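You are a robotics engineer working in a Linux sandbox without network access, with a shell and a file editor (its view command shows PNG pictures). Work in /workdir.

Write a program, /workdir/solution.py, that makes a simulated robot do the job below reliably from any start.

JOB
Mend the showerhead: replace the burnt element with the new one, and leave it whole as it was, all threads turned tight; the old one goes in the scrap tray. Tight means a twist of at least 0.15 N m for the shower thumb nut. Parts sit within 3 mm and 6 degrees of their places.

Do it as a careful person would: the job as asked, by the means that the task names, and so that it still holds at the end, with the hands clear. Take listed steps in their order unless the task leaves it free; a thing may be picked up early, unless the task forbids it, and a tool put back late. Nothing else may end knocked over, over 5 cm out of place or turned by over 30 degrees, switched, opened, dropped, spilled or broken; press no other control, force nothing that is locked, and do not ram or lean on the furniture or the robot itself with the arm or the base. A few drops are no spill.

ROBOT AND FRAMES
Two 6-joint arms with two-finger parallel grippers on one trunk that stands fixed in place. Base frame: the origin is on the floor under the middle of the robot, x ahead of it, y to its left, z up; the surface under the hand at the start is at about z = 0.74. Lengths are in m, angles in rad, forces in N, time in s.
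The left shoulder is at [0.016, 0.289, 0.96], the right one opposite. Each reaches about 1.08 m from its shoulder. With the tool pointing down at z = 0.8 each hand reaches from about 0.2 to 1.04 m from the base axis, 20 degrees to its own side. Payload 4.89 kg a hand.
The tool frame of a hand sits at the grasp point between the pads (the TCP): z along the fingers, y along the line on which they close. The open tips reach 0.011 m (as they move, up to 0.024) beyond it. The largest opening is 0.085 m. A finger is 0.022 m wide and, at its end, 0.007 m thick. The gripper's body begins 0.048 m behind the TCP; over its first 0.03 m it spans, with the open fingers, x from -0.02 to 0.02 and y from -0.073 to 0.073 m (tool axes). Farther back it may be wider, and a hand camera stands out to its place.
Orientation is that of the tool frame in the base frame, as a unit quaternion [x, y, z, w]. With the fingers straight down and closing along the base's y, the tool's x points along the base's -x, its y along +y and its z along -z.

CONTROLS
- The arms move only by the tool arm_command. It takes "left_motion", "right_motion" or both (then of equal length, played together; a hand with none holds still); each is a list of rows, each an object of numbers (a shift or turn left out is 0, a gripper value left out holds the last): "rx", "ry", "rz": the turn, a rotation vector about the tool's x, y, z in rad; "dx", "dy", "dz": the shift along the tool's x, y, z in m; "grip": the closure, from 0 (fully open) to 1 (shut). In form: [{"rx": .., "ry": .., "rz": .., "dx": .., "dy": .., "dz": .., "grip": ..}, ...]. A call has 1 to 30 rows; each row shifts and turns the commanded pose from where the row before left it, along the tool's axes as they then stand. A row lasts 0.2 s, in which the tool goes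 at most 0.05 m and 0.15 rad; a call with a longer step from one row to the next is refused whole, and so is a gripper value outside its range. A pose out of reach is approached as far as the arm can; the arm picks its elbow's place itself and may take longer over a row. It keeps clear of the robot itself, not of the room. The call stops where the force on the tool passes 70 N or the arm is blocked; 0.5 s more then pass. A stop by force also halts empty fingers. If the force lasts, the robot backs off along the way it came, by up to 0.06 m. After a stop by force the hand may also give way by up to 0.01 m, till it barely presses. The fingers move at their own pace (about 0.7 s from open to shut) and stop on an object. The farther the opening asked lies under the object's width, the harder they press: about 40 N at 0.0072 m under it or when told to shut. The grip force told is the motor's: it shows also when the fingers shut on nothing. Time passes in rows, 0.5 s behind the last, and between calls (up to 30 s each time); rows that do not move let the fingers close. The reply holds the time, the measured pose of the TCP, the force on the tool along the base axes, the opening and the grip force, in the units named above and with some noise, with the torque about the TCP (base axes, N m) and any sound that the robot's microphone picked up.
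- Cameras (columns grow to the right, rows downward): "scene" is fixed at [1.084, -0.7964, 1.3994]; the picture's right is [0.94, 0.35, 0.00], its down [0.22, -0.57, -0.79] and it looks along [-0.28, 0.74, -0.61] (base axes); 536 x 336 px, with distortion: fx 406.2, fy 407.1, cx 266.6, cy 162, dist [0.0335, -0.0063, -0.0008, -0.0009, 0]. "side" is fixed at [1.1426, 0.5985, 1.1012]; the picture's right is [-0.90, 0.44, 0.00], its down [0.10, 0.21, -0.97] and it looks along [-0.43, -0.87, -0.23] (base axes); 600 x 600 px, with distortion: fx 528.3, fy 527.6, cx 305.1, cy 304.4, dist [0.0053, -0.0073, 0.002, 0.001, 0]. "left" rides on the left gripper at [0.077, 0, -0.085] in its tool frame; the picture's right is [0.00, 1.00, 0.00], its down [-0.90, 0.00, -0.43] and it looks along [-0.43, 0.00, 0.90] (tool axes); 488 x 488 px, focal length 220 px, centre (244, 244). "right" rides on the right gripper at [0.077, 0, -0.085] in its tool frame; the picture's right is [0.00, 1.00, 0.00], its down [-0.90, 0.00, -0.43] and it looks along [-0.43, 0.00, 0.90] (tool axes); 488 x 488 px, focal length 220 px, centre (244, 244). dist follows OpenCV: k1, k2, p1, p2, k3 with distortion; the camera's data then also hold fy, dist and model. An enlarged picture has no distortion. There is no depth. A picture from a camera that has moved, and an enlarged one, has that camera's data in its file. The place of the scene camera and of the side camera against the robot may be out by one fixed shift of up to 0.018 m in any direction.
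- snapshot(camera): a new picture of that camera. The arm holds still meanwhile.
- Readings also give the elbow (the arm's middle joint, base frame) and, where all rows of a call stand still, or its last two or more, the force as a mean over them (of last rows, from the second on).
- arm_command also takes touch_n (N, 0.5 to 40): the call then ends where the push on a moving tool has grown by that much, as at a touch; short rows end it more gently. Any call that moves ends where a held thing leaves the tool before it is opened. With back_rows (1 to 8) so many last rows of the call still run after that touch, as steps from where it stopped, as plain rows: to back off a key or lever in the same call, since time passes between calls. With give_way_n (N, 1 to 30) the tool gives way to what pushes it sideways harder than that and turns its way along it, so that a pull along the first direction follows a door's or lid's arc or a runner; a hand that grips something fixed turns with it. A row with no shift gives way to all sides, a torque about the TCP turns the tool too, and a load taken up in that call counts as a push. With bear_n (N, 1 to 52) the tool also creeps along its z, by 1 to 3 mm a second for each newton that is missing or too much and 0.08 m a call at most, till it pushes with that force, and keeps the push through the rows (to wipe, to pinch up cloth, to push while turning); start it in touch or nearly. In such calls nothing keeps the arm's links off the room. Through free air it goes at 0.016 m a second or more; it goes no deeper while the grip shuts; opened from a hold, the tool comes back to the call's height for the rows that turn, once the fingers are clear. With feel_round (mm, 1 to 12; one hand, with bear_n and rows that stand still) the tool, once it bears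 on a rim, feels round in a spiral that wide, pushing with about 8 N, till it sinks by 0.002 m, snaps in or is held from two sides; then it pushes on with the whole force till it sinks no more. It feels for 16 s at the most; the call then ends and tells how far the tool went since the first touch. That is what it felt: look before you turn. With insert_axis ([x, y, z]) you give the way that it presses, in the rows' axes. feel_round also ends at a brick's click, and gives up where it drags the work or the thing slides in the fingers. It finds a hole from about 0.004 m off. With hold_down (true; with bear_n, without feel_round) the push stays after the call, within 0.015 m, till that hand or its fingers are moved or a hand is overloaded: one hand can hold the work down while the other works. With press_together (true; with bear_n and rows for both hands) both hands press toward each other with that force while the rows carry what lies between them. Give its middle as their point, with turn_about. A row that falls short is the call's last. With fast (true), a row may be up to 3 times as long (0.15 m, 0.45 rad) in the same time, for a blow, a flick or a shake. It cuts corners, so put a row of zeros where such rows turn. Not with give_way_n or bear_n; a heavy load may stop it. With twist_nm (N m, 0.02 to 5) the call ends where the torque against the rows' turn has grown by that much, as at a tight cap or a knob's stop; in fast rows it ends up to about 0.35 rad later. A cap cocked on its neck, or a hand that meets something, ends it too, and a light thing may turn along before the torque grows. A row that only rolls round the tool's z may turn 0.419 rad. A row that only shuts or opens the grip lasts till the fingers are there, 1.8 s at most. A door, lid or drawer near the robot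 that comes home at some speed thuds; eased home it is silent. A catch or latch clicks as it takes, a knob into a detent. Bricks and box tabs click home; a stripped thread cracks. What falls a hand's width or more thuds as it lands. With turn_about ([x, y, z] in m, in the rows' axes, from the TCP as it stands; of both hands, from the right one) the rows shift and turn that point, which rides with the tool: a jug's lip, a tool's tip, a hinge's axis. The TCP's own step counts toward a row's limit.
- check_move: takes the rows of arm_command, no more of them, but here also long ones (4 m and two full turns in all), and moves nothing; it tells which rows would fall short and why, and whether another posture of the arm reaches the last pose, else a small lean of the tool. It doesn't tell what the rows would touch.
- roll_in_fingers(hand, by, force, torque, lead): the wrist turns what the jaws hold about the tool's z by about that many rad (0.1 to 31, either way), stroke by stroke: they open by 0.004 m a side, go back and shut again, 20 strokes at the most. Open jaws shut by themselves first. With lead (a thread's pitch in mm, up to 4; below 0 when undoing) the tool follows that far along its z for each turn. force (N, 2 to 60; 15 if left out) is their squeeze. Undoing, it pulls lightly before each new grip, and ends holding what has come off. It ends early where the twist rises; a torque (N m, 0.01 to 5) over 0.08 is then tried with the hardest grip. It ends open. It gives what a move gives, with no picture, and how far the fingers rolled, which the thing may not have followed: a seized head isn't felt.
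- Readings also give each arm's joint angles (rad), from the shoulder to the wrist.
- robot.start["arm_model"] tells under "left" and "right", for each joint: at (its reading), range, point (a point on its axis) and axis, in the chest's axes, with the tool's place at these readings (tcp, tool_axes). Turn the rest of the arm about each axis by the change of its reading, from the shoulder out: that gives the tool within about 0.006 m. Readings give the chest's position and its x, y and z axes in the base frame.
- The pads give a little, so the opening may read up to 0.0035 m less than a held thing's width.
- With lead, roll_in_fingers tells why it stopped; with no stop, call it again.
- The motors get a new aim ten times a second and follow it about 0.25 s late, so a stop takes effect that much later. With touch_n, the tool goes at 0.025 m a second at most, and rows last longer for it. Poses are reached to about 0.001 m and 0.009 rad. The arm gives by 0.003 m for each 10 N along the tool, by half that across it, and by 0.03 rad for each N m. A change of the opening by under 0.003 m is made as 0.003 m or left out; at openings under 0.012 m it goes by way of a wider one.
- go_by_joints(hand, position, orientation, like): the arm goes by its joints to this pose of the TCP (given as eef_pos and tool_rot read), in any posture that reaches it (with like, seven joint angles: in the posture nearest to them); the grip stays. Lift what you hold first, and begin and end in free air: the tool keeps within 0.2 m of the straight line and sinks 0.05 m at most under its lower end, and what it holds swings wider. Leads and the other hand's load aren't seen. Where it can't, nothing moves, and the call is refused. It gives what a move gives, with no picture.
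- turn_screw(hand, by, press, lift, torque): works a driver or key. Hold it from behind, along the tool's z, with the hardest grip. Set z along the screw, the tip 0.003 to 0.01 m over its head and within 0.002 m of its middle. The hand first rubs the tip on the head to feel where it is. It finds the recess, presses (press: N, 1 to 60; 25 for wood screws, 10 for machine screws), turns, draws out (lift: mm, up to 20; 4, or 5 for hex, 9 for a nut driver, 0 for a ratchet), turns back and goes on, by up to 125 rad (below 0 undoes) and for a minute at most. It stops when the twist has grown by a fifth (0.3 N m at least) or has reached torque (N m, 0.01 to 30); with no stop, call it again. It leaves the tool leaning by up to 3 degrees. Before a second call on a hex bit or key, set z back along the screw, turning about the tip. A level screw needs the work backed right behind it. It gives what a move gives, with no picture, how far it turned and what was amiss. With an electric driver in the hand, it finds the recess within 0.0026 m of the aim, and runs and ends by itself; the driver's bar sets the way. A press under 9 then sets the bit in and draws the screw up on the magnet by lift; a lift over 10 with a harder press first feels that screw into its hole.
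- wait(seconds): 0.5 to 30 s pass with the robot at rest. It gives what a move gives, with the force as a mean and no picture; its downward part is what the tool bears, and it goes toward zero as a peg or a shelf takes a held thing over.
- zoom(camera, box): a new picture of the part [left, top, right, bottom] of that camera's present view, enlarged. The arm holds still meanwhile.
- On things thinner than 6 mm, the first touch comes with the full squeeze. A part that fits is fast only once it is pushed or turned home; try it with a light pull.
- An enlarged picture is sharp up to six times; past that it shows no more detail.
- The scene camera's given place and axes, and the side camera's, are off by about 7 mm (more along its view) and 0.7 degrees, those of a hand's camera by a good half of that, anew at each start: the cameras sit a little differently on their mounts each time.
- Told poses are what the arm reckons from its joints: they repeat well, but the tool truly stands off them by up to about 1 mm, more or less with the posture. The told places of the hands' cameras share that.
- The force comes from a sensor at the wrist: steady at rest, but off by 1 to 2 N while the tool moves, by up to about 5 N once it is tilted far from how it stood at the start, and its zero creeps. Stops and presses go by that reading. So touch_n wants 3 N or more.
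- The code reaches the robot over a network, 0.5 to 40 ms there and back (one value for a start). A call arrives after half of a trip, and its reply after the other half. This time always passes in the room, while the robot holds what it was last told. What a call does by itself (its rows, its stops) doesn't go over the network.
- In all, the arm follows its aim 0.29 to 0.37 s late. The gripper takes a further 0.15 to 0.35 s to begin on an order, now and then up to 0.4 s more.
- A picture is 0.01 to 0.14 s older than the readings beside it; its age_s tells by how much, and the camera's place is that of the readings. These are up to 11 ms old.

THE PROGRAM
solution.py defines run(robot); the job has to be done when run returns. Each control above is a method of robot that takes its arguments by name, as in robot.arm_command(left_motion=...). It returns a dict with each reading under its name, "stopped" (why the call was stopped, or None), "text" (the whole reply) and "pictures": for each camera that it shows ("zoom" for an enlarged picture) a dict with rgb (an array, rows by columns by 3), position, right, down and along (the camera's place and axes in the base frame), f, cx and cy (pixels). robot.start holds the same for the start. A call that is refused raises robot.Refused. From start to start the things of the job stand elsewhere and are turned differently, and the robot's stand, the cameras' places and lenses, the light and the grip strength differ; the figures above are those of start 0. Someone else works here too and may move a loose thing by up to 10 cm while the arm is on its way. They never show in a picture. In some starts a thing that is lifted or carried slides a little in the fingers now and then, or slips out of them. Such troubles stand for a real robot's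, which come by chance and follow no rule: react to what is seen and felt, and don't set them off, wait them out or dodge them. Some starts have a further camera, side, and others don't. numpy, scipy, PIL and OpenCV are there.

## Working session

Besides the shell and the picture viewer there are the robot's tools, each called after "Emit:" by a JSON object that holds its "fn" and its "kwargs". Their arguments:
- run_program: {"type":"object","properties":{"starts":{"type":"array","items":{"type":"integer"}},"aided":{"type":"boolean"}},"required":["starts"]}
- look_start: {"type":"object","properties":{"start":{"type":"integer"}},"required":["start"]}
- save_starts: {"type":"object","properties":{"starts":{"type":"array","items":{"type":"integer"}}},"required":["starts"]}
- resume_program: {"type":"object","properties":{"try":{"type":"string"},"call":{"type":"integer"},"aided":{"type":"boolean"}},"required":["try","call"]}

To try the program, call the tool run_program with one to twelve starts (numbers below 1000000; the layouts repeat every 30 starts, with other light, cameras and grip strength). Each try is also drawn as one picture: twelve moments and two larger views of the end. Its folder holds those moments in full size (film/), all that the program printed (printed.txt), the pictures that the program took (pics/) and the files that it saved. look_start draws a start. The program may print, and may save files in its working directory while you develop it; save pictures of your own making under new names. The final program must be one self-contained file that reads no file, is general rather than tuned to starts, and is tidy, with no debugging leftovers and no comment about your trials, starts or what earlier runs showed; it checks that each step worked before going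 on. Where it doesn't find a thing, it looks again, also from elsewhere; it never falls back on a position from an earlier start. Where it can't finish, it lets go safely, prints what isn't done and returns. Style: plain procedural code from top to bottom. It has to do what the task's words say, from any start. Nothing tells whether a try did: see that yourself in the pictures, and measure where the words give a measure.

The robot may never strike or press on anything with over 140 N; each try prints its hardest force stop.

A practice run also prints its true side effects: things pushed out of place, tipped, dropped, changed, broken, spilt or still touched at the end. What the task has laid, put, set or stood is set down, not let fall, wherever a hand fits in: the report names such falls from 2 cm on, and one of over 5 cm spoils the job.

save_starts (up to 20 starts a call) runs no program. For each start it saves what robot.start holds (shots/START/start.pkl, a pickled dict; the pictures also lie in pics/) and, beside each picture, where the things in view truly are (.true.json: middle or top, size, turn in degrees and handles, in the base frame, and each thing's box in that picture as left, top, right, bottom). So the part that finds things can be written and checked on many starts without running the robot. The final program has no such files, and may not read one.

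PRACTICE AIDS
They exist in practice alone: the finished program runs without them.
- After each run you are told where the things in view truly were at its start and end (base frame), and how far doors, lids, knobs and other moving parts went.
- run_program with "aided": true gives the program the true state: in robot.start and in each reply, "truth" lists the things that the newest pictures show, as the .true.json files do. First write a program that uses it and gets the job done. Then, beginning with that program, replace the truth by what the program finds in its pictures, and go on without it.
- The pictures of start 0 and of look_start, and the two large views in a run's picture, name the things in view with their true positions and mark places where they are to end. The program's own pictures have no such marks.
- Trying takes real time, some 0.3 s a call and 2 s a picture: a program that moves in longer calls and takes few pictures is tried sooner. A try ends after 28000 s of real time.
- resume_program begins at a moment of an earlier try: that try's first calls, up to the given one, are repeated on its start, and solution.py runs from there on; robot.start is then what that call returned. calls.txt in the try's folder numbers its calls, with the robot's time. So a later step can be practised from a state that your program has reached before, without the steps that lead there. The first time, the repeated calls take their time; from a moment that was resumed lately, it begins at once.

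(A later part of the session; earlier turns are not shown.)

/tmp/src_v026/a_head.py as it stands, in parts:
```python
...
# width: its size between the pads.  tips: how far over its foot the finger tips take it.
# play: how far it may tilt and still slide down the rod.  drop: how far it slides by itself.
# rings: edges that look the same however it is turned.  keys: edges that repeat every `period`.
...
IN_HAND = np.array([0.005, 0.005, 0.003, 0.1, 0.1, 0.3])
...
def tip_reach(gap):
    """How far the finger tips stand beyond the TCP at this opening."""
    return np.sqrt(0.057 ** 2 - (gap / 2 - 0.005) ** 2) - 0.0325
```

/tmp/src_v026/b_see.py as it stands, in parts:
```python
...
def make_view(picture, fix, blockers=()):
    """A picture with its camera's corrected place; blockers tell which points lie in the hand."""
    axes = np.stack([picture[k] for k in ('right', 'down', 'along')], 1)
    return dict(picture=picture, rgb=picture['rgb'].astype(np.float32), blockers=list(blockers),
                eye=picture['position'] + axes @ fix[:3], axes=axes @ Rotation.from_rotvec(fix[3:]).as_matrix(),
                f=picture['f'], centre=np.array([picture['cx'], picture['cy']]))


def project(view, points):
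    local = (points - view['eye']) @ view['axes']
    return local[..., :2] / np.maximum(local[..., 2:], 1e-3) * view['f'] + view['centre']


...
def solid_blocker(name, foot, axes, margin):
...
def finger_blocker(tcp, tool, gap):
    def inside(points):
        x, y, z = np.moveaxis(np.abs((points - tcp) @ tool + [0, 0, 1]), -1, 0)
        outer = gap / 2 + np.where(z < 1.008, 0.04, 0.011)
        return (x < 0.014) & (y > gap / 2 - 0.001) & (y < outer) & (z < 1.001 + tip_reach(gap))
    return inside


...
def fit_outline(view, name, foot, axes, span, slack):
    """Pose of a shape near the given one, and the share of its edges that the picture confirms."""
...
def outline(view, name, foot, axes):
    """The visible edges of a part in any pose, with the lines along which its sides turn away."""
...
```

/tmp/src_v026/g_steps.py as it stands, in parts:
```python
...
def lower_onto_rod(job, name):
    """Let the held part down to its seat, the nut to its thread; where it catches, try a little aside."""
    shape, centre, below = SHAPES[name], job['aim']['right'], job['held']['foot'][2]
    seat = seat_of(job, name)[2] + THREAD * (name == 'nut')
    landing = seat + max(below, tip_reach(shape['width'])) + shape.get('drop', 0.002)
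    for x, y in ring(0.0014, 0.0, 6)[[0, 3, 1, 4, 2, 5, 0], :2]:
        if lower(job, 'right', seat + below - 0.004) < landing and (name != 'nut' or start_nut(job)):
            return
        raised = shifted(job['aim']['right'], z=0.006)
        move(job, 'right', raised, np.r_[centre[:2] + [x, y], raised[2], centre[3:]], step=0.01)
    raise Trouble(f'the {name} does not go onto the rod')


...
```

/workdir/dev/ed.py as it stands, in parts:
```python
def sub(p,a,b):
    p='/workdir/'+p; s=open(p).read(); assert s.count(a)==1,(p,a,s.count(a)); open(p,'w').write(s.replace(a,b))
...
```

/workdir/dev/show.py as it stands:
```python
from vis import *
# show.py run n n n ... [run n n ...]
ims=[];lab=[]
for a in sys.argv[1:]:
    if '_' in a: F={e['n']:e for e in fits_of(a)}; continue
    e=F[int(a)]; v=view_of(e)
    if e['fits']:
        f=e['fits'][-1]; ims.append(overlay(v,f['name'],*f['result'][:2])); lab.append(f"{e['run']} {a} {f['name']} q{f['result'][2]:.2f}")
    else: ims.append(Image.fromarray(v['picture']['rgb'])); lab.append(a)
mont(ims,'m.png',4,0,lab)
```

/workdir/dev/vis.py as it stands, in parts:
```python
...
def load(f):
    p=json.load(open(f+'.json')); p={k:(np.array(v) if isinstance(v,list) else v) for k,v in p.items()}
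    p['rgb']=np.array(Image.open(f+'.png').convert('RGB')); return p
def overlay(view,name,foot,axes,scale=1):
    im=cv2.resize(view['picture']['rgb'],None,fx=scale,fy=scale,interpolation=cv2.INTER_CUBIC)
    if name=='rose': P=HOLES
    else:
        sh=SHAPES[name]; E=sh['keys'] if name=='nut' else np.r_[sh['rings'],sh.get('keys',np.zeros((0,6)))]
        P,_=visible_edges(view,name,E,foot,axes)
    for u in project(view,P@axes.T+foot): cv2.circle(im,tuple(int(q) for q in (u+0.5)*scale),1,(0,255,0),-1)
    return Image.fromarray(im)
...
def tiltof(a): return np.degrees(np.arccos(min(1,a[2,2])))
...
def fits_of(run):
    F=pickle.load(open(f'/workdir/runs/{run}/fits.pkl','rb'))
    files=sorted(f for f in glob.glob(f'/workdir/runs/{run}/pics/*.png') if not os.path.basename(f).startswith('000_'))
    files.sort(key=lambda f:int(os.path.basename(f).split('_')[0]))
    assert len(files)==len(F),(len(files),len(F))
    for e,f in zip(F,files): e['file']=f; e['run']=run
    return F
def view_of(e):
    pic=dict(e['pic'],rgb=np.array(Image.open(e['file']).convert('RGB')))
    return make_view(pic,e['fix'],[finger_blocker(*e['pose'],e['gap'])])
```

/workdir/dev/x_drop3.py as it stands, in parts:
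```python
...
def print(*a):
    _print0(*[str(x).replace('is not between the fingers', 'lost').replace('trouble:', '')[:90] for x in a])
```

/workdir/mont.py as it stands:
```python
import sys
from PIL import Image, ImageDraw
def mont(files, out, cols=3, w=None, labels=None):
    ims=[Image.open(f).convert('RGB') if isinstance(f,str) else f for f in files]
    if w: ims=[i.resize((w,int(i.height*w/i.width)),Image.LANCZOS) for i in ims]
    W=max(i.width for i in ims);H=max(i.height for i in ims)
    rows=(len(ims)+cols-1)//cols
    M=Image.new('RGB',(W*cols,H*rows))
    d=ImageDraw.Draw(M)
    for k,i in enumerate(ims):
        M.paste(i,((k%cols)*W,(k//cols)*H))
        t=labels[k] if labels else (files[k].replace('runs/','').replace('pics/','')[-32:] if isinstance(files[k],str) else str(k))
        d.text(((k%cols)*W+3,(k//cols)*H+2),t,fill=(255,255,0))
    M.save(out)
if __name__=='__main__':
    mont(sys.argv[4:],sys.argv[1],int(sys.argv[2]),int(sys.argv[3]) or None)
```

View /workdir/m.png

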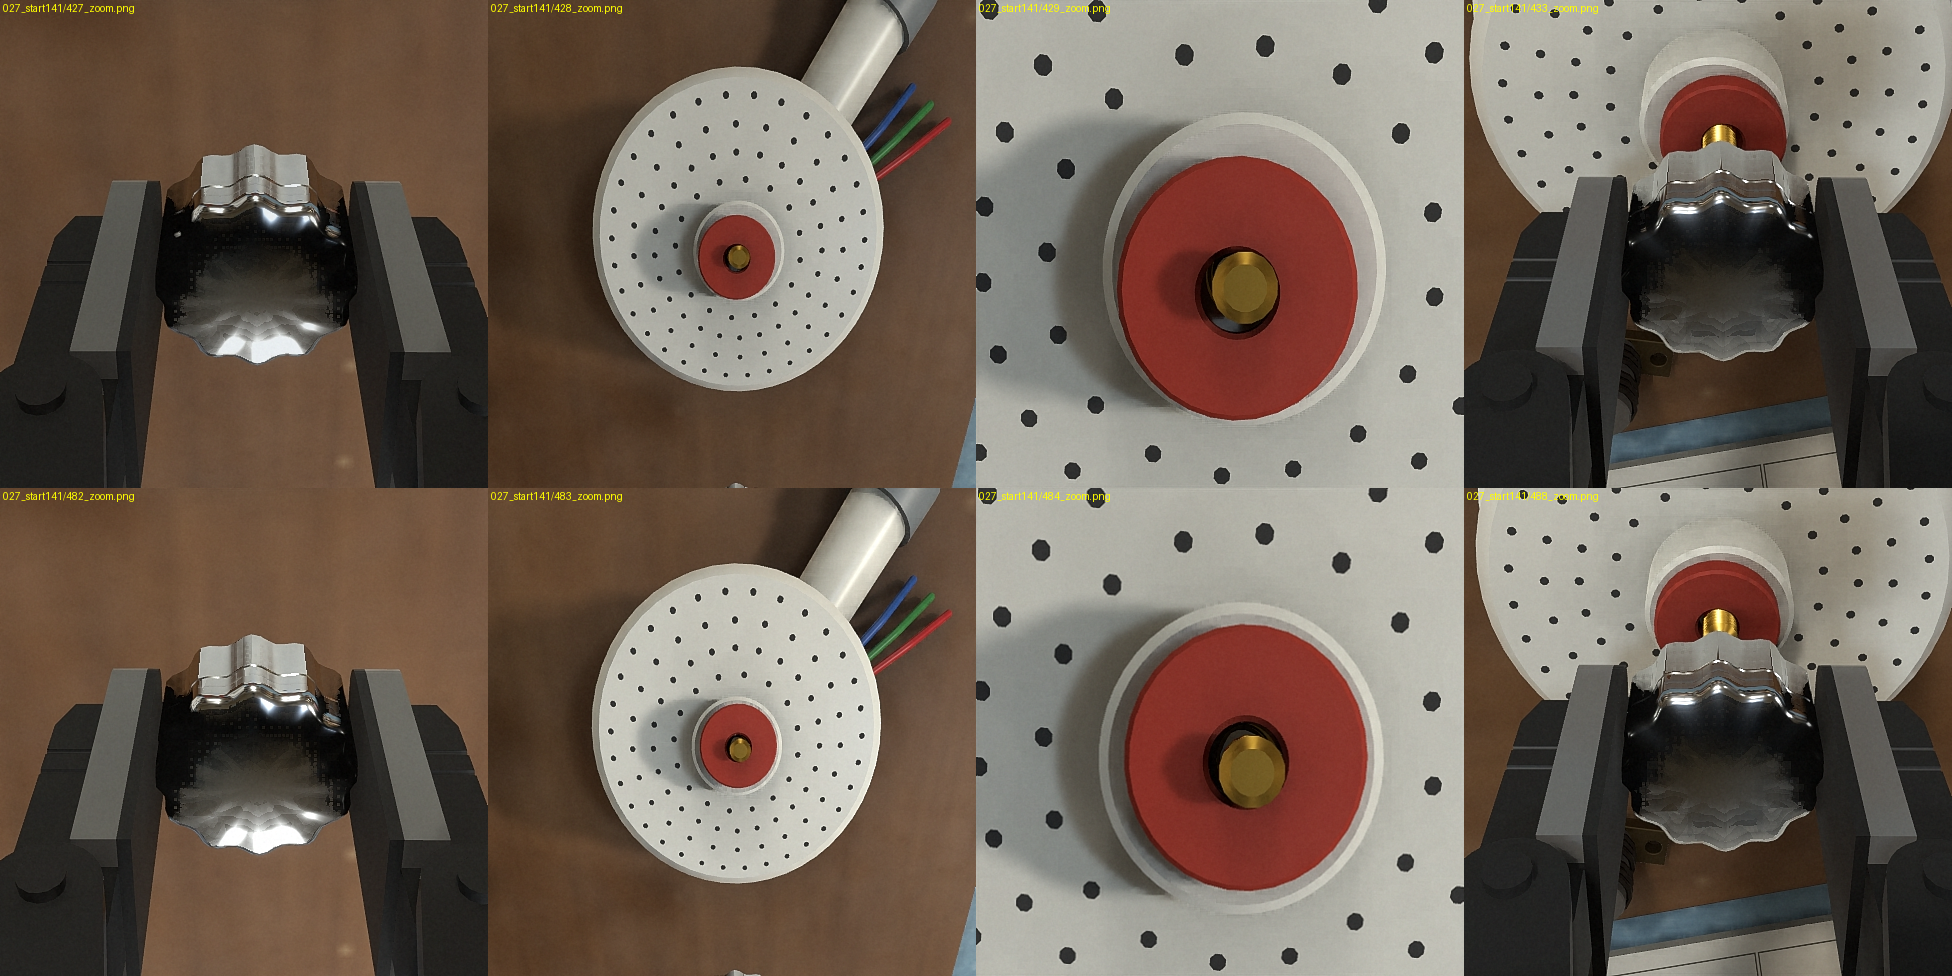

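```bash
cd /workdir; export PYTHONPATH=$PYTHONPATH:/workdir:/workdir/dev; cat > /tmp/a.py <<'E'
from vis import *
P='runs/027_start141/pics/'
s=load(P+'000_right')
tool0=np.diag([-1.,1,-1]); A=tool0.T@np.stack([s[k] for k in ('right','down','along')],1)
ims=[]
for seq in (('427','433'),('482','488','490')):
    hf=np.array([0,0,tip_reach(.03)+.002]); ha=np.diag([-1.,1,-1])
    for n in seq:
        p=load(P+n+'_zoom'); ax=np.stack([p[k] for k in ('right','down','along')],1); tool=ax@A.T
        u,_,vt=np.linalg.svd(tool); tool=u@vt
        tcp=p['position']-tool@[.077,0,-.085]
        v=make_view(p,np.zeros(6),[finger_blocker(tcp,tool,.028)])
        f,a,q=fit_outline(v,'nut',tcp+tool@hf,tool@ha,.01,IN_HAND)
        hf,ha=(f-tcp)@tool,tool.T@a
        print(n,hf*1e3,tiltof(a),q,tip_reach(.03),tcp); ims.append(overlay(v,'nut',f,a))
mont(ims,'m.png',3)
E
python3 /tmp/a.py; grep -h "fit nut" runs/025_*/log.txt runs/026_*/log.txt | awk '$0 !~ /moved.* -?0\. *\] yaw/' | cut -c1-170 | head -60
```

```text
427 [-1.8187  1.326  27.2492] 0.863474717358247 0.6420454545454546 0.023615951386392803 [ 0.841  -0.2819  0.901 ]
433 [-0.8968  1.6229 26.0756] 1.745153939230609 0.6609195402298851 0.023615951386392803 [ 0.8416 -0.2059  0.9003]
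482 [-2.3237  1.3934 26.9772] 2.92141070818452 0.6657142857142857 0.023615951386392803 [ 0.841  -0.2815  0.9008]
488 [-1.5408  1.6399 26.1463] 1.766059017890035 0.7257142857142858 0.023615951386392803 [ 0.842  -0.2071  0.9013]
490 [-1.3026  1.4723 25.9517] 0.2932657167321633 0.68 0.023615951386392803 [ 0.842  -0.2071  0.901 ]
 596.0 c401   fit nut q 0.73 [ 850.7 -556.1  876.5] moved [-0.3  0.6  0.2] yaw -14.2 tilt 1.6 err [-0.3  0.9 -0.5] yaw -59 tilt 0 t 1.2
 605.0 c406   fit nut q 0.64 [ 850.3 -478.6  876.5] moved [-0.3  0.1  0.5] yaw -138.3 tilt 0.7 err [ 0.3 -0.6 -0.5] yaw 177 tilt 0 t 1.2
 516.2 c370   fit nut q 0.61 [ 879.  -226.8  877.8] moved [-0.2 -0.2  0.4] yaw 5.1 tilt 1.0 err [-0.   0.2 -0.2] yaw -10 tilt 0 t 1.2
 526.3 c376   fit nut q 0.62 [ 878.4 -149.7  878. ] moved [0.4 0.  0.5] yaw -95.0 tilt 0.3 err [0.4 0.3 1. ] yaw -110 tilt 0 t 1.3
 715.3 c511   fit nut q 0.62 [ 855.2 -301.9  876.3] moved [ 0.2 -0.4 -0.4] yaw -17.7 tilt 2.8 err [ 0.2 -0.9 -0.7] yaw -61 tilt 0 t 1.2
 725.3 c517   fit nut q 0.68 [ 856.8 -224.7  876.8] moved [ 1.  -0.2  1.1] yaw -121.8 tilt 0.5 err [-0.2  0.3 -0.2] yaw -167 tilt 0 t 1.2
 561.0 c397   fit nut q 0.64 [ 825.5 -235.1  876.1] moved [ 0.5 -0.  -0.1] yaw -3.6 tilt 2.5 err [ 0.5 -0.1 -0.9] yaw -109 tilt 0 t 1.2
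 571.2 c403   fit nut q 0.68 [ 825.3 -157.6  876.7] moved [0.5 0.1 1. ] yaw -104.4 tilt 1.9 err [ 0.3 -0.6 -0.3] yaw 150 tilt 0 t 1.3
 490.2 c362   fit nut q 0.64 [ 830.3 -350.4  877.4] moved [-0.2 -0.6  0.1] yaw -15.5 tilt 0.9 err [-0.7 -0.4 -0.6] yaw -30 tilt 0 t 1.2
 499.9 c368   fit nut q 0.66 [ 830.9 -273.8  878.3] moved [-0.  -0.2  0.6] yaw -124.3 tilt 2.2 err [-0.1  0.2  0.3] yaw -139 tilt 0 t 1.2
 544.6 c382   fit nut q 0.60 [ 853.3 -298.8  876.3] moved [ 0.4 -0.  -0.2] yaw 11.7 tilt 3.4 err [ 0.3  0.2 -0.7] yaw -94 tilt 0 t 1.2
 554.7 c388   fit nut q 0.71 [ 853.2 -221.3  876.5] moved [0.2 0.1 0.6] yaw -93.8 tilt 2.4 err [ 0.2 -0.3 -0.5] yaw 161 tilt 0 t 1.2
 510.9 c361   fit nut q 0.63 [ 806.9 -335.8  876.6] moved [0.4 0.7 0.3] yaw -18.1 tilt 3.2 err [ 0.9  1.2 -1.4] yaw -94 tilt 0 t 1.2
 520.8 c367   fit nut q 0.63 [ 807.2 -259.5  876.8] moved [0.3 0.2 0.6] yaw -126.3 tilt 0.1 err [ 0.2 -0.5 -0.2] yaw 158 tilt 0 t 1.2
 512.7 c360   fit nut q 0.62 [ 822.1 -251.   877.8] moved [-0.2 -0.1  0.8] yaw 6.3 tilt 3.2 err [-0.9  1.  -0.2] yaw -8 tilt 0 t 1.3
 523.0 c366   fit nut q 0.66 [ 821.9 -174.3  878.2] moved [ 0.2 -0.3 -0.2] yaw -94.5 tilt 2.6 err [-1.1  0.7  0.2] yaw -110 tilt 1 t 1.3
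 505.1 c359   fit nut q 0.69 [ 883.5 -188.5  876.7] moved [0.3 0.8 1.1] yaw -6.7 tilt 4.1 err [ 0.5  0.5 -0.3] yaw -22 tilt 0 t 1.1
 515.1 c365   fit nut q 0.66 [ 883.7 -112.5  877.7] moved [0.7 0.2 0.9] yaw -105.4 tilt 4.3 err [ 1.7 -0.5  0.7] yaw -120 tilt 0 t 1.2
 517.3 c367   fit nut q 0.64 [ 883.7 -112.6  877.6] moved [-0.1 -0.1 -0.1] yaw -105.4 tilt 4.2 err [ 1.7 -0.6  0.6] yaw -120 tilt 0 t 1.2
 529.0 c361   fit nut q 0.65 [ 815.2 -256.1  875.7] moved [ 0.1 -0.9 -0.9] yaw -17.3 tilt 2.3 err [ 0.2 -0.1 -1.3] yaw -31 tilt 0 t 1.1
 539.3 c367   fit nut q 0.67 [ 815.3 -178.5  877.3] moved [ 0.4 -0.2  1.3] yaw -117.3 tilt 1.8 err [ 0.3 -0.5  0.3] yaw -133 tilt 0 t 1.3
 541.6 c369   fit nut q 0.67 [ 815.9 -178.5  877.7] moved [ 0.6 -0.   0.4] yaw -117.9 tilt 1.0 err [ 0.9 -0.5  0.7] yaw -133 tilt 0 t 1.1
 497.2 c358   fit nut q 0.58 [ 837.3 -273.6  876.6] moved [-0.  -0.1 -0.2] yaw 10.7 tilt 2.3 err [ 0.3  0.4 -1.4] yaw -65 tilt 0 t 1.2
 509.3 c366   fit nut q 0.69 [ 837.1 -195.6  877.4] moved [0.5 0.1 0.3] yaw -93.2 tilt 0.2 err [0.1 0.4 0.4] yaw -168 tilt 0 t 1.3
 548.5 c382   fit nut q 0.63 [ 765.9 -192.9  874.6] moved [ 0.2  0.  -2.4] yaw -1.0 tilt 1.8 err [-0.1  0.1 -0.4] yaw -16 tilt 1 t 1.0
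 558.6 c388   fit nut q 0.71 [ 766.3 -116.   874.9] moved [ 0.3 -0.1  0.8] yaw -96.4 tilt 4.0 err [ 0.3 -0.  -0.1] yaw -112 tilt 1 t 1.2
1031.4 c689   fit nut q 0.64 [ 869.7 -209.1  877.8] moved [-0.   1.3  1. ] yaw 2.6 tilt 3.9 err [-0.3  0.9  0.8] yaw 107 tilt 0 t 1.0
1041.2 c695   fit nut q 0.65 [ 870.  -133.2  878.5] moved [ 0.4 -0.   0.8] yaw -97.5 tilt 3.9 err [ 1.  -0.2  1.5] yaw 7 tilt 0 t 1.1
1043.2 c697   fit nut q 0.66 [ 869.1 -133.2  877.7] moved [-0.9 -0.  -0.8] yaw -96.9 tilt 0.6 err [ 0.1 -0.2  0.7] yaw 7 tilt 0 t 1.1
 617.3 c454   fit nut q 0.65 [ 880.6 -266.5  877.5] moved [-0.1  0.4  0.5] yaw -7.0 tilt 4.3 err [-0.4  0.5  0.5] yaw -22 tilt 0 t 1.0
 627.2 c460   fit nut q 0.63 [ 880.5 -191.3  877.7] moved [-0.1 -0.2  0.4] yaw -110.2 tilt 0.6 err [ 0.5 -0.3  0.7] yaw -125 tilt 0 t 1.1
 753.3 c534   fit nut q 0.68 [ 765.8 -202.5  877.7] moved [-0.2  0.   0.3] yaw -13.4 tilt 3.7 err [-0.2  1.5 -0.3] yaw -28 tilt 0 t 1.3
 763.6 c540   fit nut q 0.57 [ 766.1 -126.2  878.4] moved [0.  0.2 1. ] yaw -111.3 tilt 2.4 err [1.1 0.8 1.4] yaw -125 tilt 0 t 1.1
 765.6 c542   fit nut q 0.61 [ 765.6 -126.3  878. ] moved [-0.4 -0.1 -0.3] yaw -110.4 tilt 0.2 err [0.6 0.7 1. ] yaw -125 tilt 0 t 1.1
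 639.7 c461   fit nut q 0.66 [ 867.2 -273.5  877.2] moved [0.  0.2 0.1] yaw -14.9 tilt 2.9 err [ 0.2  0.5 -0.8] yaw -30 tilt 0 t 1.1
 649.9 c467   fit nut q 0.65 [ 867.2 -196.9  877.5] moved [ 0.5 -0.   0.6] yaw -118.8 tilt 0.2 err [1.2 0.1 0.5] yaw -134 tilt 0 t 1.0
 618.0 c447   fit nut q 0.64 [ 752.6 -223.8  877.6] moved [-0.1  0.9  0.5] yaw 18.7 tilt 2.3 err [-0.4  0.2 -0.4] yaw 124 tilt 0 t 0.9
 627.8 c453   fit nut q 0.49 [ 753.  -148.9  877.3] moved [ 0.3 -0.6  0.3] yaw -78.1 tilt 4.8 err [ 1.  -0.9  0.3] yaw 25 tilt 0 t 1.0
 646.0 c475   fit nut q 0.60 [ 786.5 -335.8  877.2] moved [ 0.3 -0.3 -0.3] yaw 9.3 tilt 2.3 err [ 0.5  0.2 -0.8] yaw 113 tilt 0 t 1.2
 655.8 c481   fit nut q 0.61 [ 786.8 -259.8  878.4] moved [0.9 0.  1.1] yaw -99.1 tilt 0.2 err [ 0.8 -0.8  0.4] yaw 6 tilt 0 t 1.2
 657.9 c483   fit nut q 0.60 [ 786.4 -258.9  878.3] moved [ 0.2 -0.   0.1] yaw -99.2 tilt 0.5 err [1.4 0.1 1.3] yaw 6 tilt 0 t 1.1
 619.1 c451   fit nut q 0.63 [ 815.6 -254.5  877.6] moved [0.3 0.1 0.6] yaw 13.3 tilt 2.1 err [0.6 0.5 0.6] yaw -31 tilt 0 t 1.2
 841.1 c592   fit nut q 0.64 [ 814.9 -255.5  877.2] moved [-0.   0.2  0.6] yaw -15.3 tilt 2.3 err [-0.1  0.5  0.2] yaw -150 tilt 0 t 1.2
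 851.1 c598   fit nut q 0.69 [ 814.9 -178.7  877.7] moved [ 0.3 -0.2  0.6] yaw -117.0 tilt 0.7 err [ 0.9 -0.7  0.7] yaw 108 tilt 0 t 1.2
 796.0 c592   fit nut q 0.68 [ 851.5 -558.2  875.9] moved [ 0.1 -0.2 -0.6] yaw -11.9 tilt 2.5 err [ 0.5 -1.2 -1.1] yaw -27 tilt 0 t 1.2
 804.6 c597   fit nut q 0.76 [ 852.1 -481.5  876.6] moved [ 0.  -0.8  0.9] yaw -135.4 tilt 3.1 err [ 0.1 -0.5 -0.4] yaw -151 tilt 0 t 1.2
 570.0 c406   fit nut q 0.62 [ 854.7 -302.   877.8] moved [-0.3 -0.2  0.2] yaw -6.2 tilt 3.2 err [-0.3 -1.  -0.2] yaw -52 tilt 0 t 1.2
 580.0 c412   fit nut q 0.73 [ 855.4 -224.7  877.9] moved [ 0.4 -0.7  0.1] yaw -112.0 tilt 2.6 err [ 0.4 -0.7  0.9] yaw -158 tilt 0 t 1.1
 989.7 c689   fit nut q 0.60 [ 741.6 -230.7  877.9] moved [0.1 0.1 0.1] yaw 6.6 tilt 0.8 err [-0.4  1.3 -0.1] yaw -68 tilt 0 t 1.2
```

View /workdir/m.png

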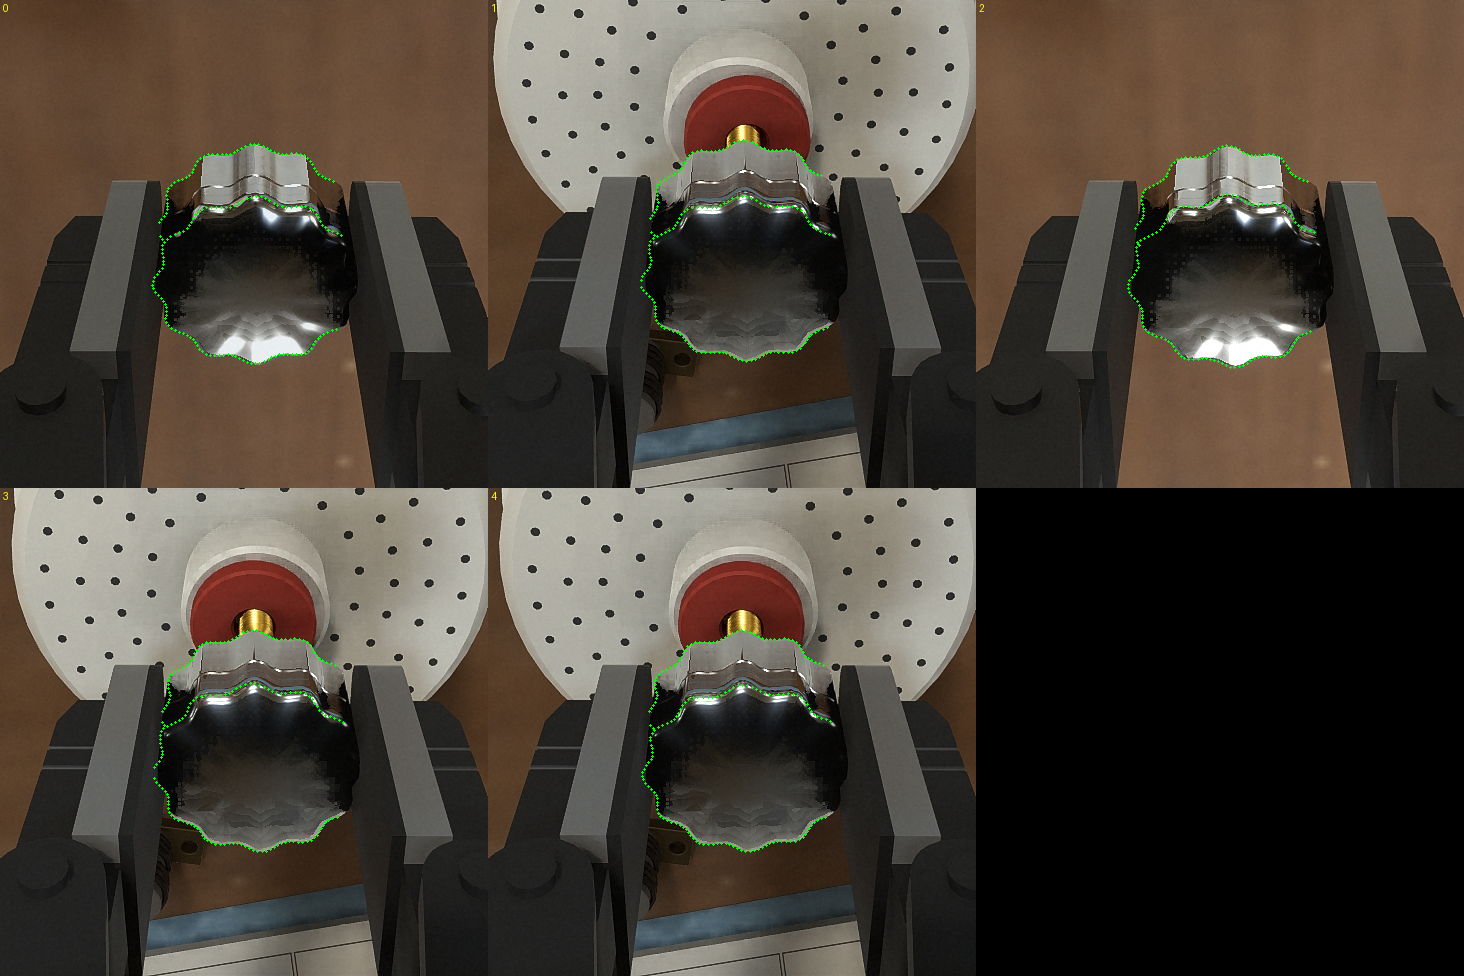

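```bash
cd /workdir; for d in runs/025_start100 runs/025_start97 runs/025_start104; do grep "fix " $d/log.txt | cut -c1-150; awk '/done: fit the washer/{p=1} /done: fit the nut/{p=0} p' $d/log.txt | tail -12 | cut -c1-190; done; sed -n 438,460p runs/027_start141/calls.txt | tr '\n' ' '
```

```text
  38.1    fix [3.4 3.1 2.8 3.1 5.9 0.4] [ 850.5 -479.9  780.7] rms 0.29 level 0.7467
 596.0 c402   fit rose q 0.99 [ 850.6 -479.5  780.7] moved [-0.1  0.4 -0. ] yaw -5.8 tilt 0.0 err [-0.4  0.5 -1.3] yaw 84 tilt 0 t 0.1
 604.1 c404 arm 30 r [ 849.9 -478.7  901.5] [146.2  -0.1] F [ 0.2  0.5 -0.4] Mz -0.03 gap 0.0296 f 35.6
 605.0 c405 go_ 0 r [ 850.  -478.7  901.5] [146.2  -0.1] F [-0.2  0.7 -0.3] Mz -0.03 gap 0.0296 f 36.0
 605.0 c406   fit nut q 0.64 [ 850.3 -478.6  876.5] moved [-0.3  0.1  0.5] yaw -138.3 tilt 0.7 err [ 0.3 -0.6 -0.5] yaw 177 tilt 0 t 1.2
 608.8 c407 arm 9 touch_n r [ 850.8 -479.8  880.3] [146.2   0.1] F [ 1.7 -0.5  1.2] Mz 0.0 gap 0.0296 f 36.1 stopped in row 9 (right hand): the force on the tool changed by as much as was as
 610.1 c408 arm 2 touch_n r [ 850.7 -479.8  880.3] [146.2   0.1] F [ 0.9 -0.1  0.3] Mz -0.01 gap 0.0296 f 35.8 stopped in row 2 (right hand): the force on the tool changed by as much as was 
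 611.0 c409 arm 1 r [ 850.4 -479.7  880.4] [146.2   0.1] F [ 1.8 -1.1  4.1] Mz -0.02 gap 0.0296 f 36.0
 617.3 c410 arm 28 twist_nm r [ 850.5 -479.6  879.2] [-174.5   -0. ] F [ 1.6 -0.4  2.4] Mz -0.01 gap 0.0296 f 35.7
 618.5 c411 arm 2 r [ 850.2 -479.5  881.4] [-174.5   -0.1] F [-0.2  0.9 -5.6] Mz -0.03 gap 0.0296 f 35.7
 619.6 c412 arm 2 r [ 850.3 -480.2  879.8] [-174.4   -0. ] F [-0.5 -0.5 -2.7] Mz -0.02 gap 0.0296 f 35.8
 621.1 c413 arm 1 r [ 849.6 -479.6  879.7] [-174.4   -0. ] F [-0.1  0.9 -0.5] Mz -0.02 gap 0.0484 f 0.1
 622.0 c414 arm 1 r [ 849.4 -479.5  902.1] [-174.4   -0. ] F [-0.4  0.9 -0.9] Mz -0.05 gap 0.0484 f 0.0
  37.1    fix [ 1.7  0.8 -3.9  3.8  5.7 -6.7] [ 813.8 -178.4  781.2] rms 0.26 level 0.7472
 539.3 c366 go_ 0 r [ 815.6 -178.3  902.6] [168.2   0.2] F [-0.3 -0.9  0.2] Mz 0.0 gap 0.0295 f 25.7
 539.3 c367   fit nut q 0.67 [ 815.3 -178.5  877.3] moved [ 0.4 -0.2  1.3] yaw -117.3 tilt 1.8 err [ 0.3 -0.5  0.3] yaw -133 tilt 0 t 1.3
 541.6 c368 go_ 0 r [ 815.6 -178.3  902.6] [168.2   0.2] F [-0.2 -0.8  0.3] Mz 0.0 gap 0.0295 f 25.4
 541.6 c369   fit nut q 0.67 [ 815.9 -178.5  877.7] moved [ 0.6 -0.   0.4] yaw -117.9 tilt 1.0 err [ 0.9 -0.5  0.7] yaw -133 tilt 0 t 1.1
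 545.3 c370 arm 9 touch_n r [ 815.  -178.   880.9] [168.2   0.2] F [-0.7  0.   0.9] Mz 0.0 gap 0.0295 f 26.0 stopped in row 9 (right hand): the force on the tool changed by as much as was as
 546.5 c371 arm 2 touch_n r [ 815.  -178.   880.9] [168.2   0.2] F [-0.3 -0.1  1.2] Mz 0.0 gap 0.0295 f 26.1 stopped in row 2 (right hand): the force on the tool changed by as much as was as
 547.4 c372 arm 1 r [ 815.  -178.   880.9] [168.2   0.3] F [-1.1 -0.5  4.1] Mz 0.0 gap 0.0295 f 26.1
 553.8 c373 arm 28 twist_nm r [ 814.9 -177.9  879.9] [-152.6    0.1] F [-0.1 -0.7  2.6] Mz 0.03 gap 0.0295 f 25.4
 554.9 c374 arm 2 r [ 815.2 -178.   881.7] [-152.3   -0. ] F [-0.4 -1.2 -4.8] Mz -0.02 gap 0.0295 f 25.6
 556.0 c375 arm 2 r [ 815.3 -178.2  880. ] [-152.3    0.1] F [-0.7 -1.9 -3.2] Mz 0.01 gap 0.0295 f 25.5
 557.4 c376 arm 1 r [ 815.2 -178.2  881. ] [-152.3    0.1] F [-0.7 -0.6  0. ] Mz -0.01 gap 0.0485 f 0.0
 558.3 c377 arm 1 r [ 815.1 -178.2  902.5] [-152.3    0.1] F [-0.4 -0.5  0.3] Mz -0.01 gap 0.0485 f 0.2
  35.6    fix [ 4.8  0.   4.7 -0.7 -3.4  2. ] [ 823.2 -157.9  781. ] rms 0.40 level 0.7470
 571.2 c402 go_ 0 r [ 824.7 -157.1  901.9] [169.7   0.1] F [ 0.2 -0.2 -0.6] Mz 0.01 gap 0.0293 f 40.0
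 571.2 c403   fit nut q 0.68 [ 825.3 -157.6  876.7] moved [0.5 0.1 1. ] yaw -104.4 tilt 1.9 err [ 0.3 -0.6 -0.3] yaw 150 tilt 0 t 1.3
 573.4 c404 go_ 0 r [ 823.6 -156.6  901.9] [169.7   0.1] F [ 0.7  0.1 -0.7] Mz 0.02 gap 0.0293 f 40.0
 573.4 c405   fit nut q 0.66 [ 824.7 -157.1  877. ] moved [0.4 0.  0.2] yaw -105.1 tilt 0.2 err [ 0.7 -0.1 -0. ] yaw 150 tilt 0 t 1.3
 577.2 c406 arm 9 touch_n r [ 823.5 -157.6  880.6] [169.6   0. ] F [ 0.1 -0.7  1.1] Mz 0.02 gap 0.0293 f 39.5 stopped in row 9 (right hand): the force on the tool changed by as much as was a
 578.4 c407 arm 2 touch_n r [ 823.5 -157.6  880.5] [169.6   0.1] F [ 0.5 -0.5  0.8] Mz 0.01 gap 0.0293 f 39.8 stopped in row 2 (right hand): the force on the tool changed by as much as was a
 579.3 c408 arm 1 r [ 823.5 -157.6  880.5] [169.6   0.1] F [-0.1 -0.6  4.4] Mz 0.02 gap 0.0293 f 39.9
 585.6 c409 arm 28 twist_nm r [ 823.4 -157.6  879.7] [-151.    0.] F [ 1.1 -1.   2.5] Mz 0.05 gap 0.0293 f 39.6
 586.7 c410 arm 2 r [ 823.8 -157.   882.1] [-150.9   -0.1] F [ 0.8  0.  -5.6] Mz 0.01 gap 0.0293 f 40.1
 587.7 c411 arm 2 r [ 824.2 -157.1  880.1] [-150.8   -0. ] F [-0.3 -1.  -2.9] Mz 0.01 gap 0.0293 f 39.7
 589.0 c412 arm 1 r [ 824.2 -157.1  880.2] [-150.8   -0. ] F [ 0.9  0.  -0.3] Mz 0.01 gap 0.0476 f 0.1
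 589.9 c413 arm 1 r [ 823.9 -157.3  902.9] [-150.8   -0. ] F [ 0.2  0.1 -1. ] Mz 0.0 gap 0.0476 f 0.1
438 609.5 s arm_command 439 610.5 s arm_command 440 611.3 s go_by_joints 441 611.3 s zoom 442 613.3 s go_by_joints 443 613.3 s zoom 444 616.8 s arm_command 445 617.9 s arm_command 446 618.8 s arm_command 447 625.0 s arm_command 448 626.1 s arm_command 449 627.1 s arm_command 450 628.3 s arm_command 451 629.2 s arm_command 452 630.4 s arm_command 453 631.3 s go_by_joints 454 631.3 s zoom 455 632.2 s arm_command 456 635.2 s arm_command 457 636.0 s go_by_joints 458 636.9 s arm_command 459 638.3 s arm_command 460 639.8 s arm_command 
```

```bash
cd /workdir; export PYTHONPATH=$PYTHONPATH:/workdir:/workdir/dev; python3 - <<'E'
from ed import *
sub('src/g_steps.py',"shape.get('drop', 0.002)","shape.get('drop', 0.004)")
sub('src/a_head.py',"drop: how far it slides by itself.","drop: how far over its seat it may land.")
E
awk '/forced drop rose/{p=1} p' runs/026_start131/log.txt | grep -v "go_ 0" | cut -c1-175 | tail -150 | grep "##\|fit \|anyhow\|likeness\|candid\|stopped" | cut -c1-170
```

```text
 567.1 c399   fit rose q 0.03 [ 854.4 -180.3  747.8] moved [-31.6  31.7   0. ] yaw -6.1 tilt 0.0 err [ 18.4 -30.3 -46.2] yaw 93 tilt 14 t 0.1
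 572.2    candidates rose [ 903.  -137.7]* [861.8 -99.4]* [ 869.7 -145.9]*
 583.8 c415   anyhow rose q 0.25 mid [ 855.  -139.6  835.1] tilt 67 err [19.  10.4 -6.9] tilt 14 t 5
 583.8    likeness 0.99
 602.9 c424 arm 15 touch_n r [ 855.8 -139.3  878.7] [20.8 -0.1] F [0.  0.9 1.1] Mz 0.0 gap 0.0465 f 0.4 stopped in row 12 (right hand): the force on the tool changed by a
 604.0 c425 arm 6 touch_n r [ 855.6 -139.4  878.7] [20.8 -0.1] F [-0.7  0.7  1.6] Mz -0.02 gap 0.0465 f 0.2 stopped in row 3 (right hand): the force on the tool changed b
 604.0 ##  the fingers met something on their way to the rose
 614.0 c433   fit rose q 0.04 [ 835.2 -149.4  747.8] moved [7.6 0.6 0. ] yaw -22.1 tilt 0.0 err [ -0.8  -0.4 -48.2] yaw 93 tilt 15 t 0.0
 619.1    candidates rose [ 902.8 -136.1]* [861.1 -97.5]* [ 869.4 -145.2]*
 623.6 c440   fit rose q 0.04 [ 873.2 -166.8  747.8] moved [-29.5 -30.7  -0. ] yaw 11.6 tilt 0.0 err [ 37.2 -17.8 -48.2] yaw 93 tilt 15 t 0.1
 625.8 c443   fit rose q 0.01 [ 827.  -130.7  747.8] moved [-34.1 -33.1  -0. ] yaw 1.6 tilt 0.0 err [ -9.   18.3 -48.2] yaw 93 tilt 15 t 0.1
 628.0 c446   fit rose q 0.03 [ 849.2 -142.9  747.8] moved [-20.1   2.3  -0. ] yaw -1.0 tilt 0.0 err [ 13.2   6.1 -48.2] yaw 93 tilt 15 t 0.1
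 633.4    candidates rose [865.4 -68. ]
 637.9 c453   fit rose q 0.00 [865.4 -68.  747.8] moved [0. 0. 0.] yaw 0.0 tilt 0.0 err [ 29.4  81.  -48.2] yaw 93 tilt 15 t 0.0
 643.0    candidates rose [823.4 -58. ] [ 886.4 -211.1]
 647.4 c460   fit rose q 0.00 [823.4 -58.  747.8] moved [0. 0. 0.] yaw 0.0 tilt 0.0 err [-12.6  91.  -48.2] yaw 93 tilt 15 t 0.0
 650.2 c463   fit rose q 0.04 [ 856.3 -178.8  747.8] moved [-30.   32.3   0. ] yaw -9.3 tilt 0.0 err [ 20.3 -29.8 -48.2] yaw 93 tilt 15 t 0.1
 655.3    candidates rose [ 902.9 -136.5]* [860.4 -97. ]* [ 869.3 -145.6]*
 667.0 c479   anyhow rose q 0.25 mid [ 857.8 -146.1  838.7] tilt 74 err [21.8  2.9 -3.3] tilt 15 t 6
 667.0    likeness 0.99
 687.2 c488 arm 15 touch_n r [ 858.5 -146.1  878. ] [-0.1 -0.2] F [ 0.6 -0.3  1.1] Mz 0.01 gap 0.0465 f 0.5 stopped in row 13 (right hand): the force on the tool changed 
 688.3 c489 arm 5 touch_n r [ 858.3 -146.2  878.1] [-0.1 -0.2] F [ 0.6 -0.4  1. ] Mz 0.03 gap 0.0465 f 0.2 stopped in row 3 (right hand): the force on the tool changed by
 688.3 ##  the fingers met something on their way to the rose
 698.1 c497   fit rose q 0.02 [ 824.8 -156.4  747.8] moved [ -2.2 -10.5  -0. ] yaw 17.1 tilt 0.0 err [-11.2  -6.4 -44.2] yaw 95 tilt 14 t 0.1
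 703.2    candidates rose [ 869. -147.]* [826.4 -63.9] [ 900.5 -142.1]*
 707.9 c504   fit rose q 0.04 [ 856.  -177.6  747.8] moved [-13.  -30.6   0. ] yaw -11.2 tilt 0.0 err [ 20.  -27.6 -44.2] yaw 95 tilt 14 t 0.1
 710.3 c507   fit rose q 0.00 [826.4 -63.9 747.8] moved [0. 0. 0.] yaw 0.0 tilt 0.0 err [ -9.6  86.1 -44.2] yaw 95 tilt 14 t 0.0
 712.6 c510   fit rose q 0.03 [ 870.5 -174.   747.8] moved [-30.  -31.9  -0. ] yaw 19.0 tilt 0.0 err [ 34.5 -24.  -44.2] yaw 95 tilt 14 t 0.1
 717.8    candidates rose [864.9 -69.4]
 722.4 c517   fit rose q 0.00 [864.9 -69.4 747.8] moved [0. 0. 0.] yaw 0.0 tilt 0.0 err [ 28.9  80.6 -44.2] yaw 95 tilt 14 t 0.0
 727.5    candidates rose [823.5 -57.8] [ 885.4 -212.6]
 732.1 c524   fit rose q 0.00 [823.5 -57.8 747.8] moved [0. 0. 0.] yaw 0.0 tilt 0.0 err [-12.5  92.2 -44.2] yaw 95 tilt 14 t 0.0
 734.9 c527   fit rose q 0.02 [ 853.4 -220.3  747.8] moved [-32.   -7.7  -0. ] yaw 0.8 tilt 0.0 err [ 17.4 -70.3 -44.2] yaw 95 tilt 14 t 0.1
 740.0    candidates rose [860.  -98.4]* [ 868.7 -147.4]*
 752.1 c543   anyhow rose q 0.32 mid [ 835.9 -142.2  838.4] tilt 14 err [-0.1  7.8 -3.6] tilt 14 t 7
 752.1    likeness 1.00
 774.5 ##  the rose lost
 787.0 c563   fit rose q 0.04 [ 842.4 -157.3  747.8] moved [11.  -8.5 -0. ] yaw -20.7 tilt 0.0 err [  7.4  -8.3 -34.2] yaw 86 tilt 0 t 0.1
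 792.1    candidates rose [ 857.1 -150.4] [826.6 -62.8]
 796.6 c570   fit rose q 0.01 [ 831.4 -166.1  747.8] moved [-25.8 -15.8   0. ] yaw -19.0 tilt 0.0 err [ -3.6 -17.1 -34.2] yaw 86 tilt 0 t 0.1
 799.1 c573   fit rose q 0.01 [817.6 -94.8 747.8] moved [ -9. -32.   0.] yaw -15.9 tilt 0.0 err [-17.4  54.2 -34.2] yaw 86 tilt 0 t 0.1
 804.3    candidates rose [855.7 -76.2]
 808.9 c580   fit rose q 0.03 [ 849.8 -108.2  747.8] moved [ -5.8 -32.    0. ] yaw 25.0 tilt 0.0 err [ 14.8  40.8 -34.2] yaw 86 tilt 0 t 0.1
 814.0    candidates rose [826.3 -58.4]
 818.6 c587   fit rose q 0.01 [836.7 -92.8 747.8] moved [ 10.4 -34.4   0. ] yaw -4.1 tilt 0.0 err [  1.7  56.2 -34.2] yaw 86 tilt 0 t 0.1
 823.8    candidates rose [ 856.7 -150.9] [825.5 -62.9]
 836.1 c603   anyhow rose q 0.50 mid [ 834.9 -149.2  814.3] tilt 1 err [-0.1 -0.2  0.3] tilt 0 t 7
 836.1    likeness 0.97
 858.8 ## forced drop rose
 861.0 ##  the rose lost
 865.9 ## not done: fit the rose; fit the washer; fit the nut; tighten the nut; check that it is whole; scrap 
```

```bash
cd /workdir; export PYTHONPATH=$PYTHONPATH:/workdir:/workdir/dev; python3 dev/show.py 026_start129 229 231 233 235 2>&1 | tail -3 || true; python3 - <<'E'
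from vis import *
print([e['n'] for e in fits_of('026_start129') if 'any' in e])
E
```

```text
    e=F[int(a)]; v=view_of(e)
      ~^^^^^^^^
KeyError: 231
[190, 202, 214, 226, 242, 258, 312, 324, 336, 348, 364, 380]
```

```bash
cd /workdir; export PYTHONPATH=$PYTHONPATH:/workdir:/workdir/dev; cat > dev/show_any.py <<'E'
from vis import *
def groups(run):
    F=fits_of(run)
    return {e['n']:F[k:k+4] for k,e in enumerate(F) if 'any' in e}
def views_of(g):
    a=g[0]['any']; others=[solid_blocker(o,f,np.eye(3),0.001) for o,f in a['places'].items() if o!=a['name'] and np.linalg.norm((f-a['place'])[:2])<0.1]
    vs=[view_of(e) for e in g]
    for v in vs: v['blockers']+=others
    return vs
def draw(v,name,foot,axes):
    im=v['picture']['rgb'].copy(); P,_=outline(v,name,foot,axes)
    for u in project(v,P@axes.T+foot): cv2.circle(im,tuple(int(q) for q in u+0.5),1,(0,255,0),-1)
    return Image.fromarray(im)
if __name__=='__main__':
    ims=[];lab=[]
    for a in sys.argv[1:]:
        if '_' in a: G=groups(a); print(a,list(G)); continue
        g=G[min(G,key=lambda n:abs(n+5-int(a)))]; r=g[0]['any']
        for v in views_of(g): ims.append(draw(v,r['name'],*r['result'][:2])); lab.append(f"{g[0]['run']} {g[0]['n']} {r['name']} {r['result'][2]:.2f}")
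    mont(ims,'m.png',4,400,lab)
E
python3 dev/show_any.py 026_start131 415 543 026_start129 199 235
```

```text
026_start131 [406, 470, 534, 594]
026_start129 [190, 202, 214, 226, 242, 258, 312, 324, 336, 348, 364, 380]
```

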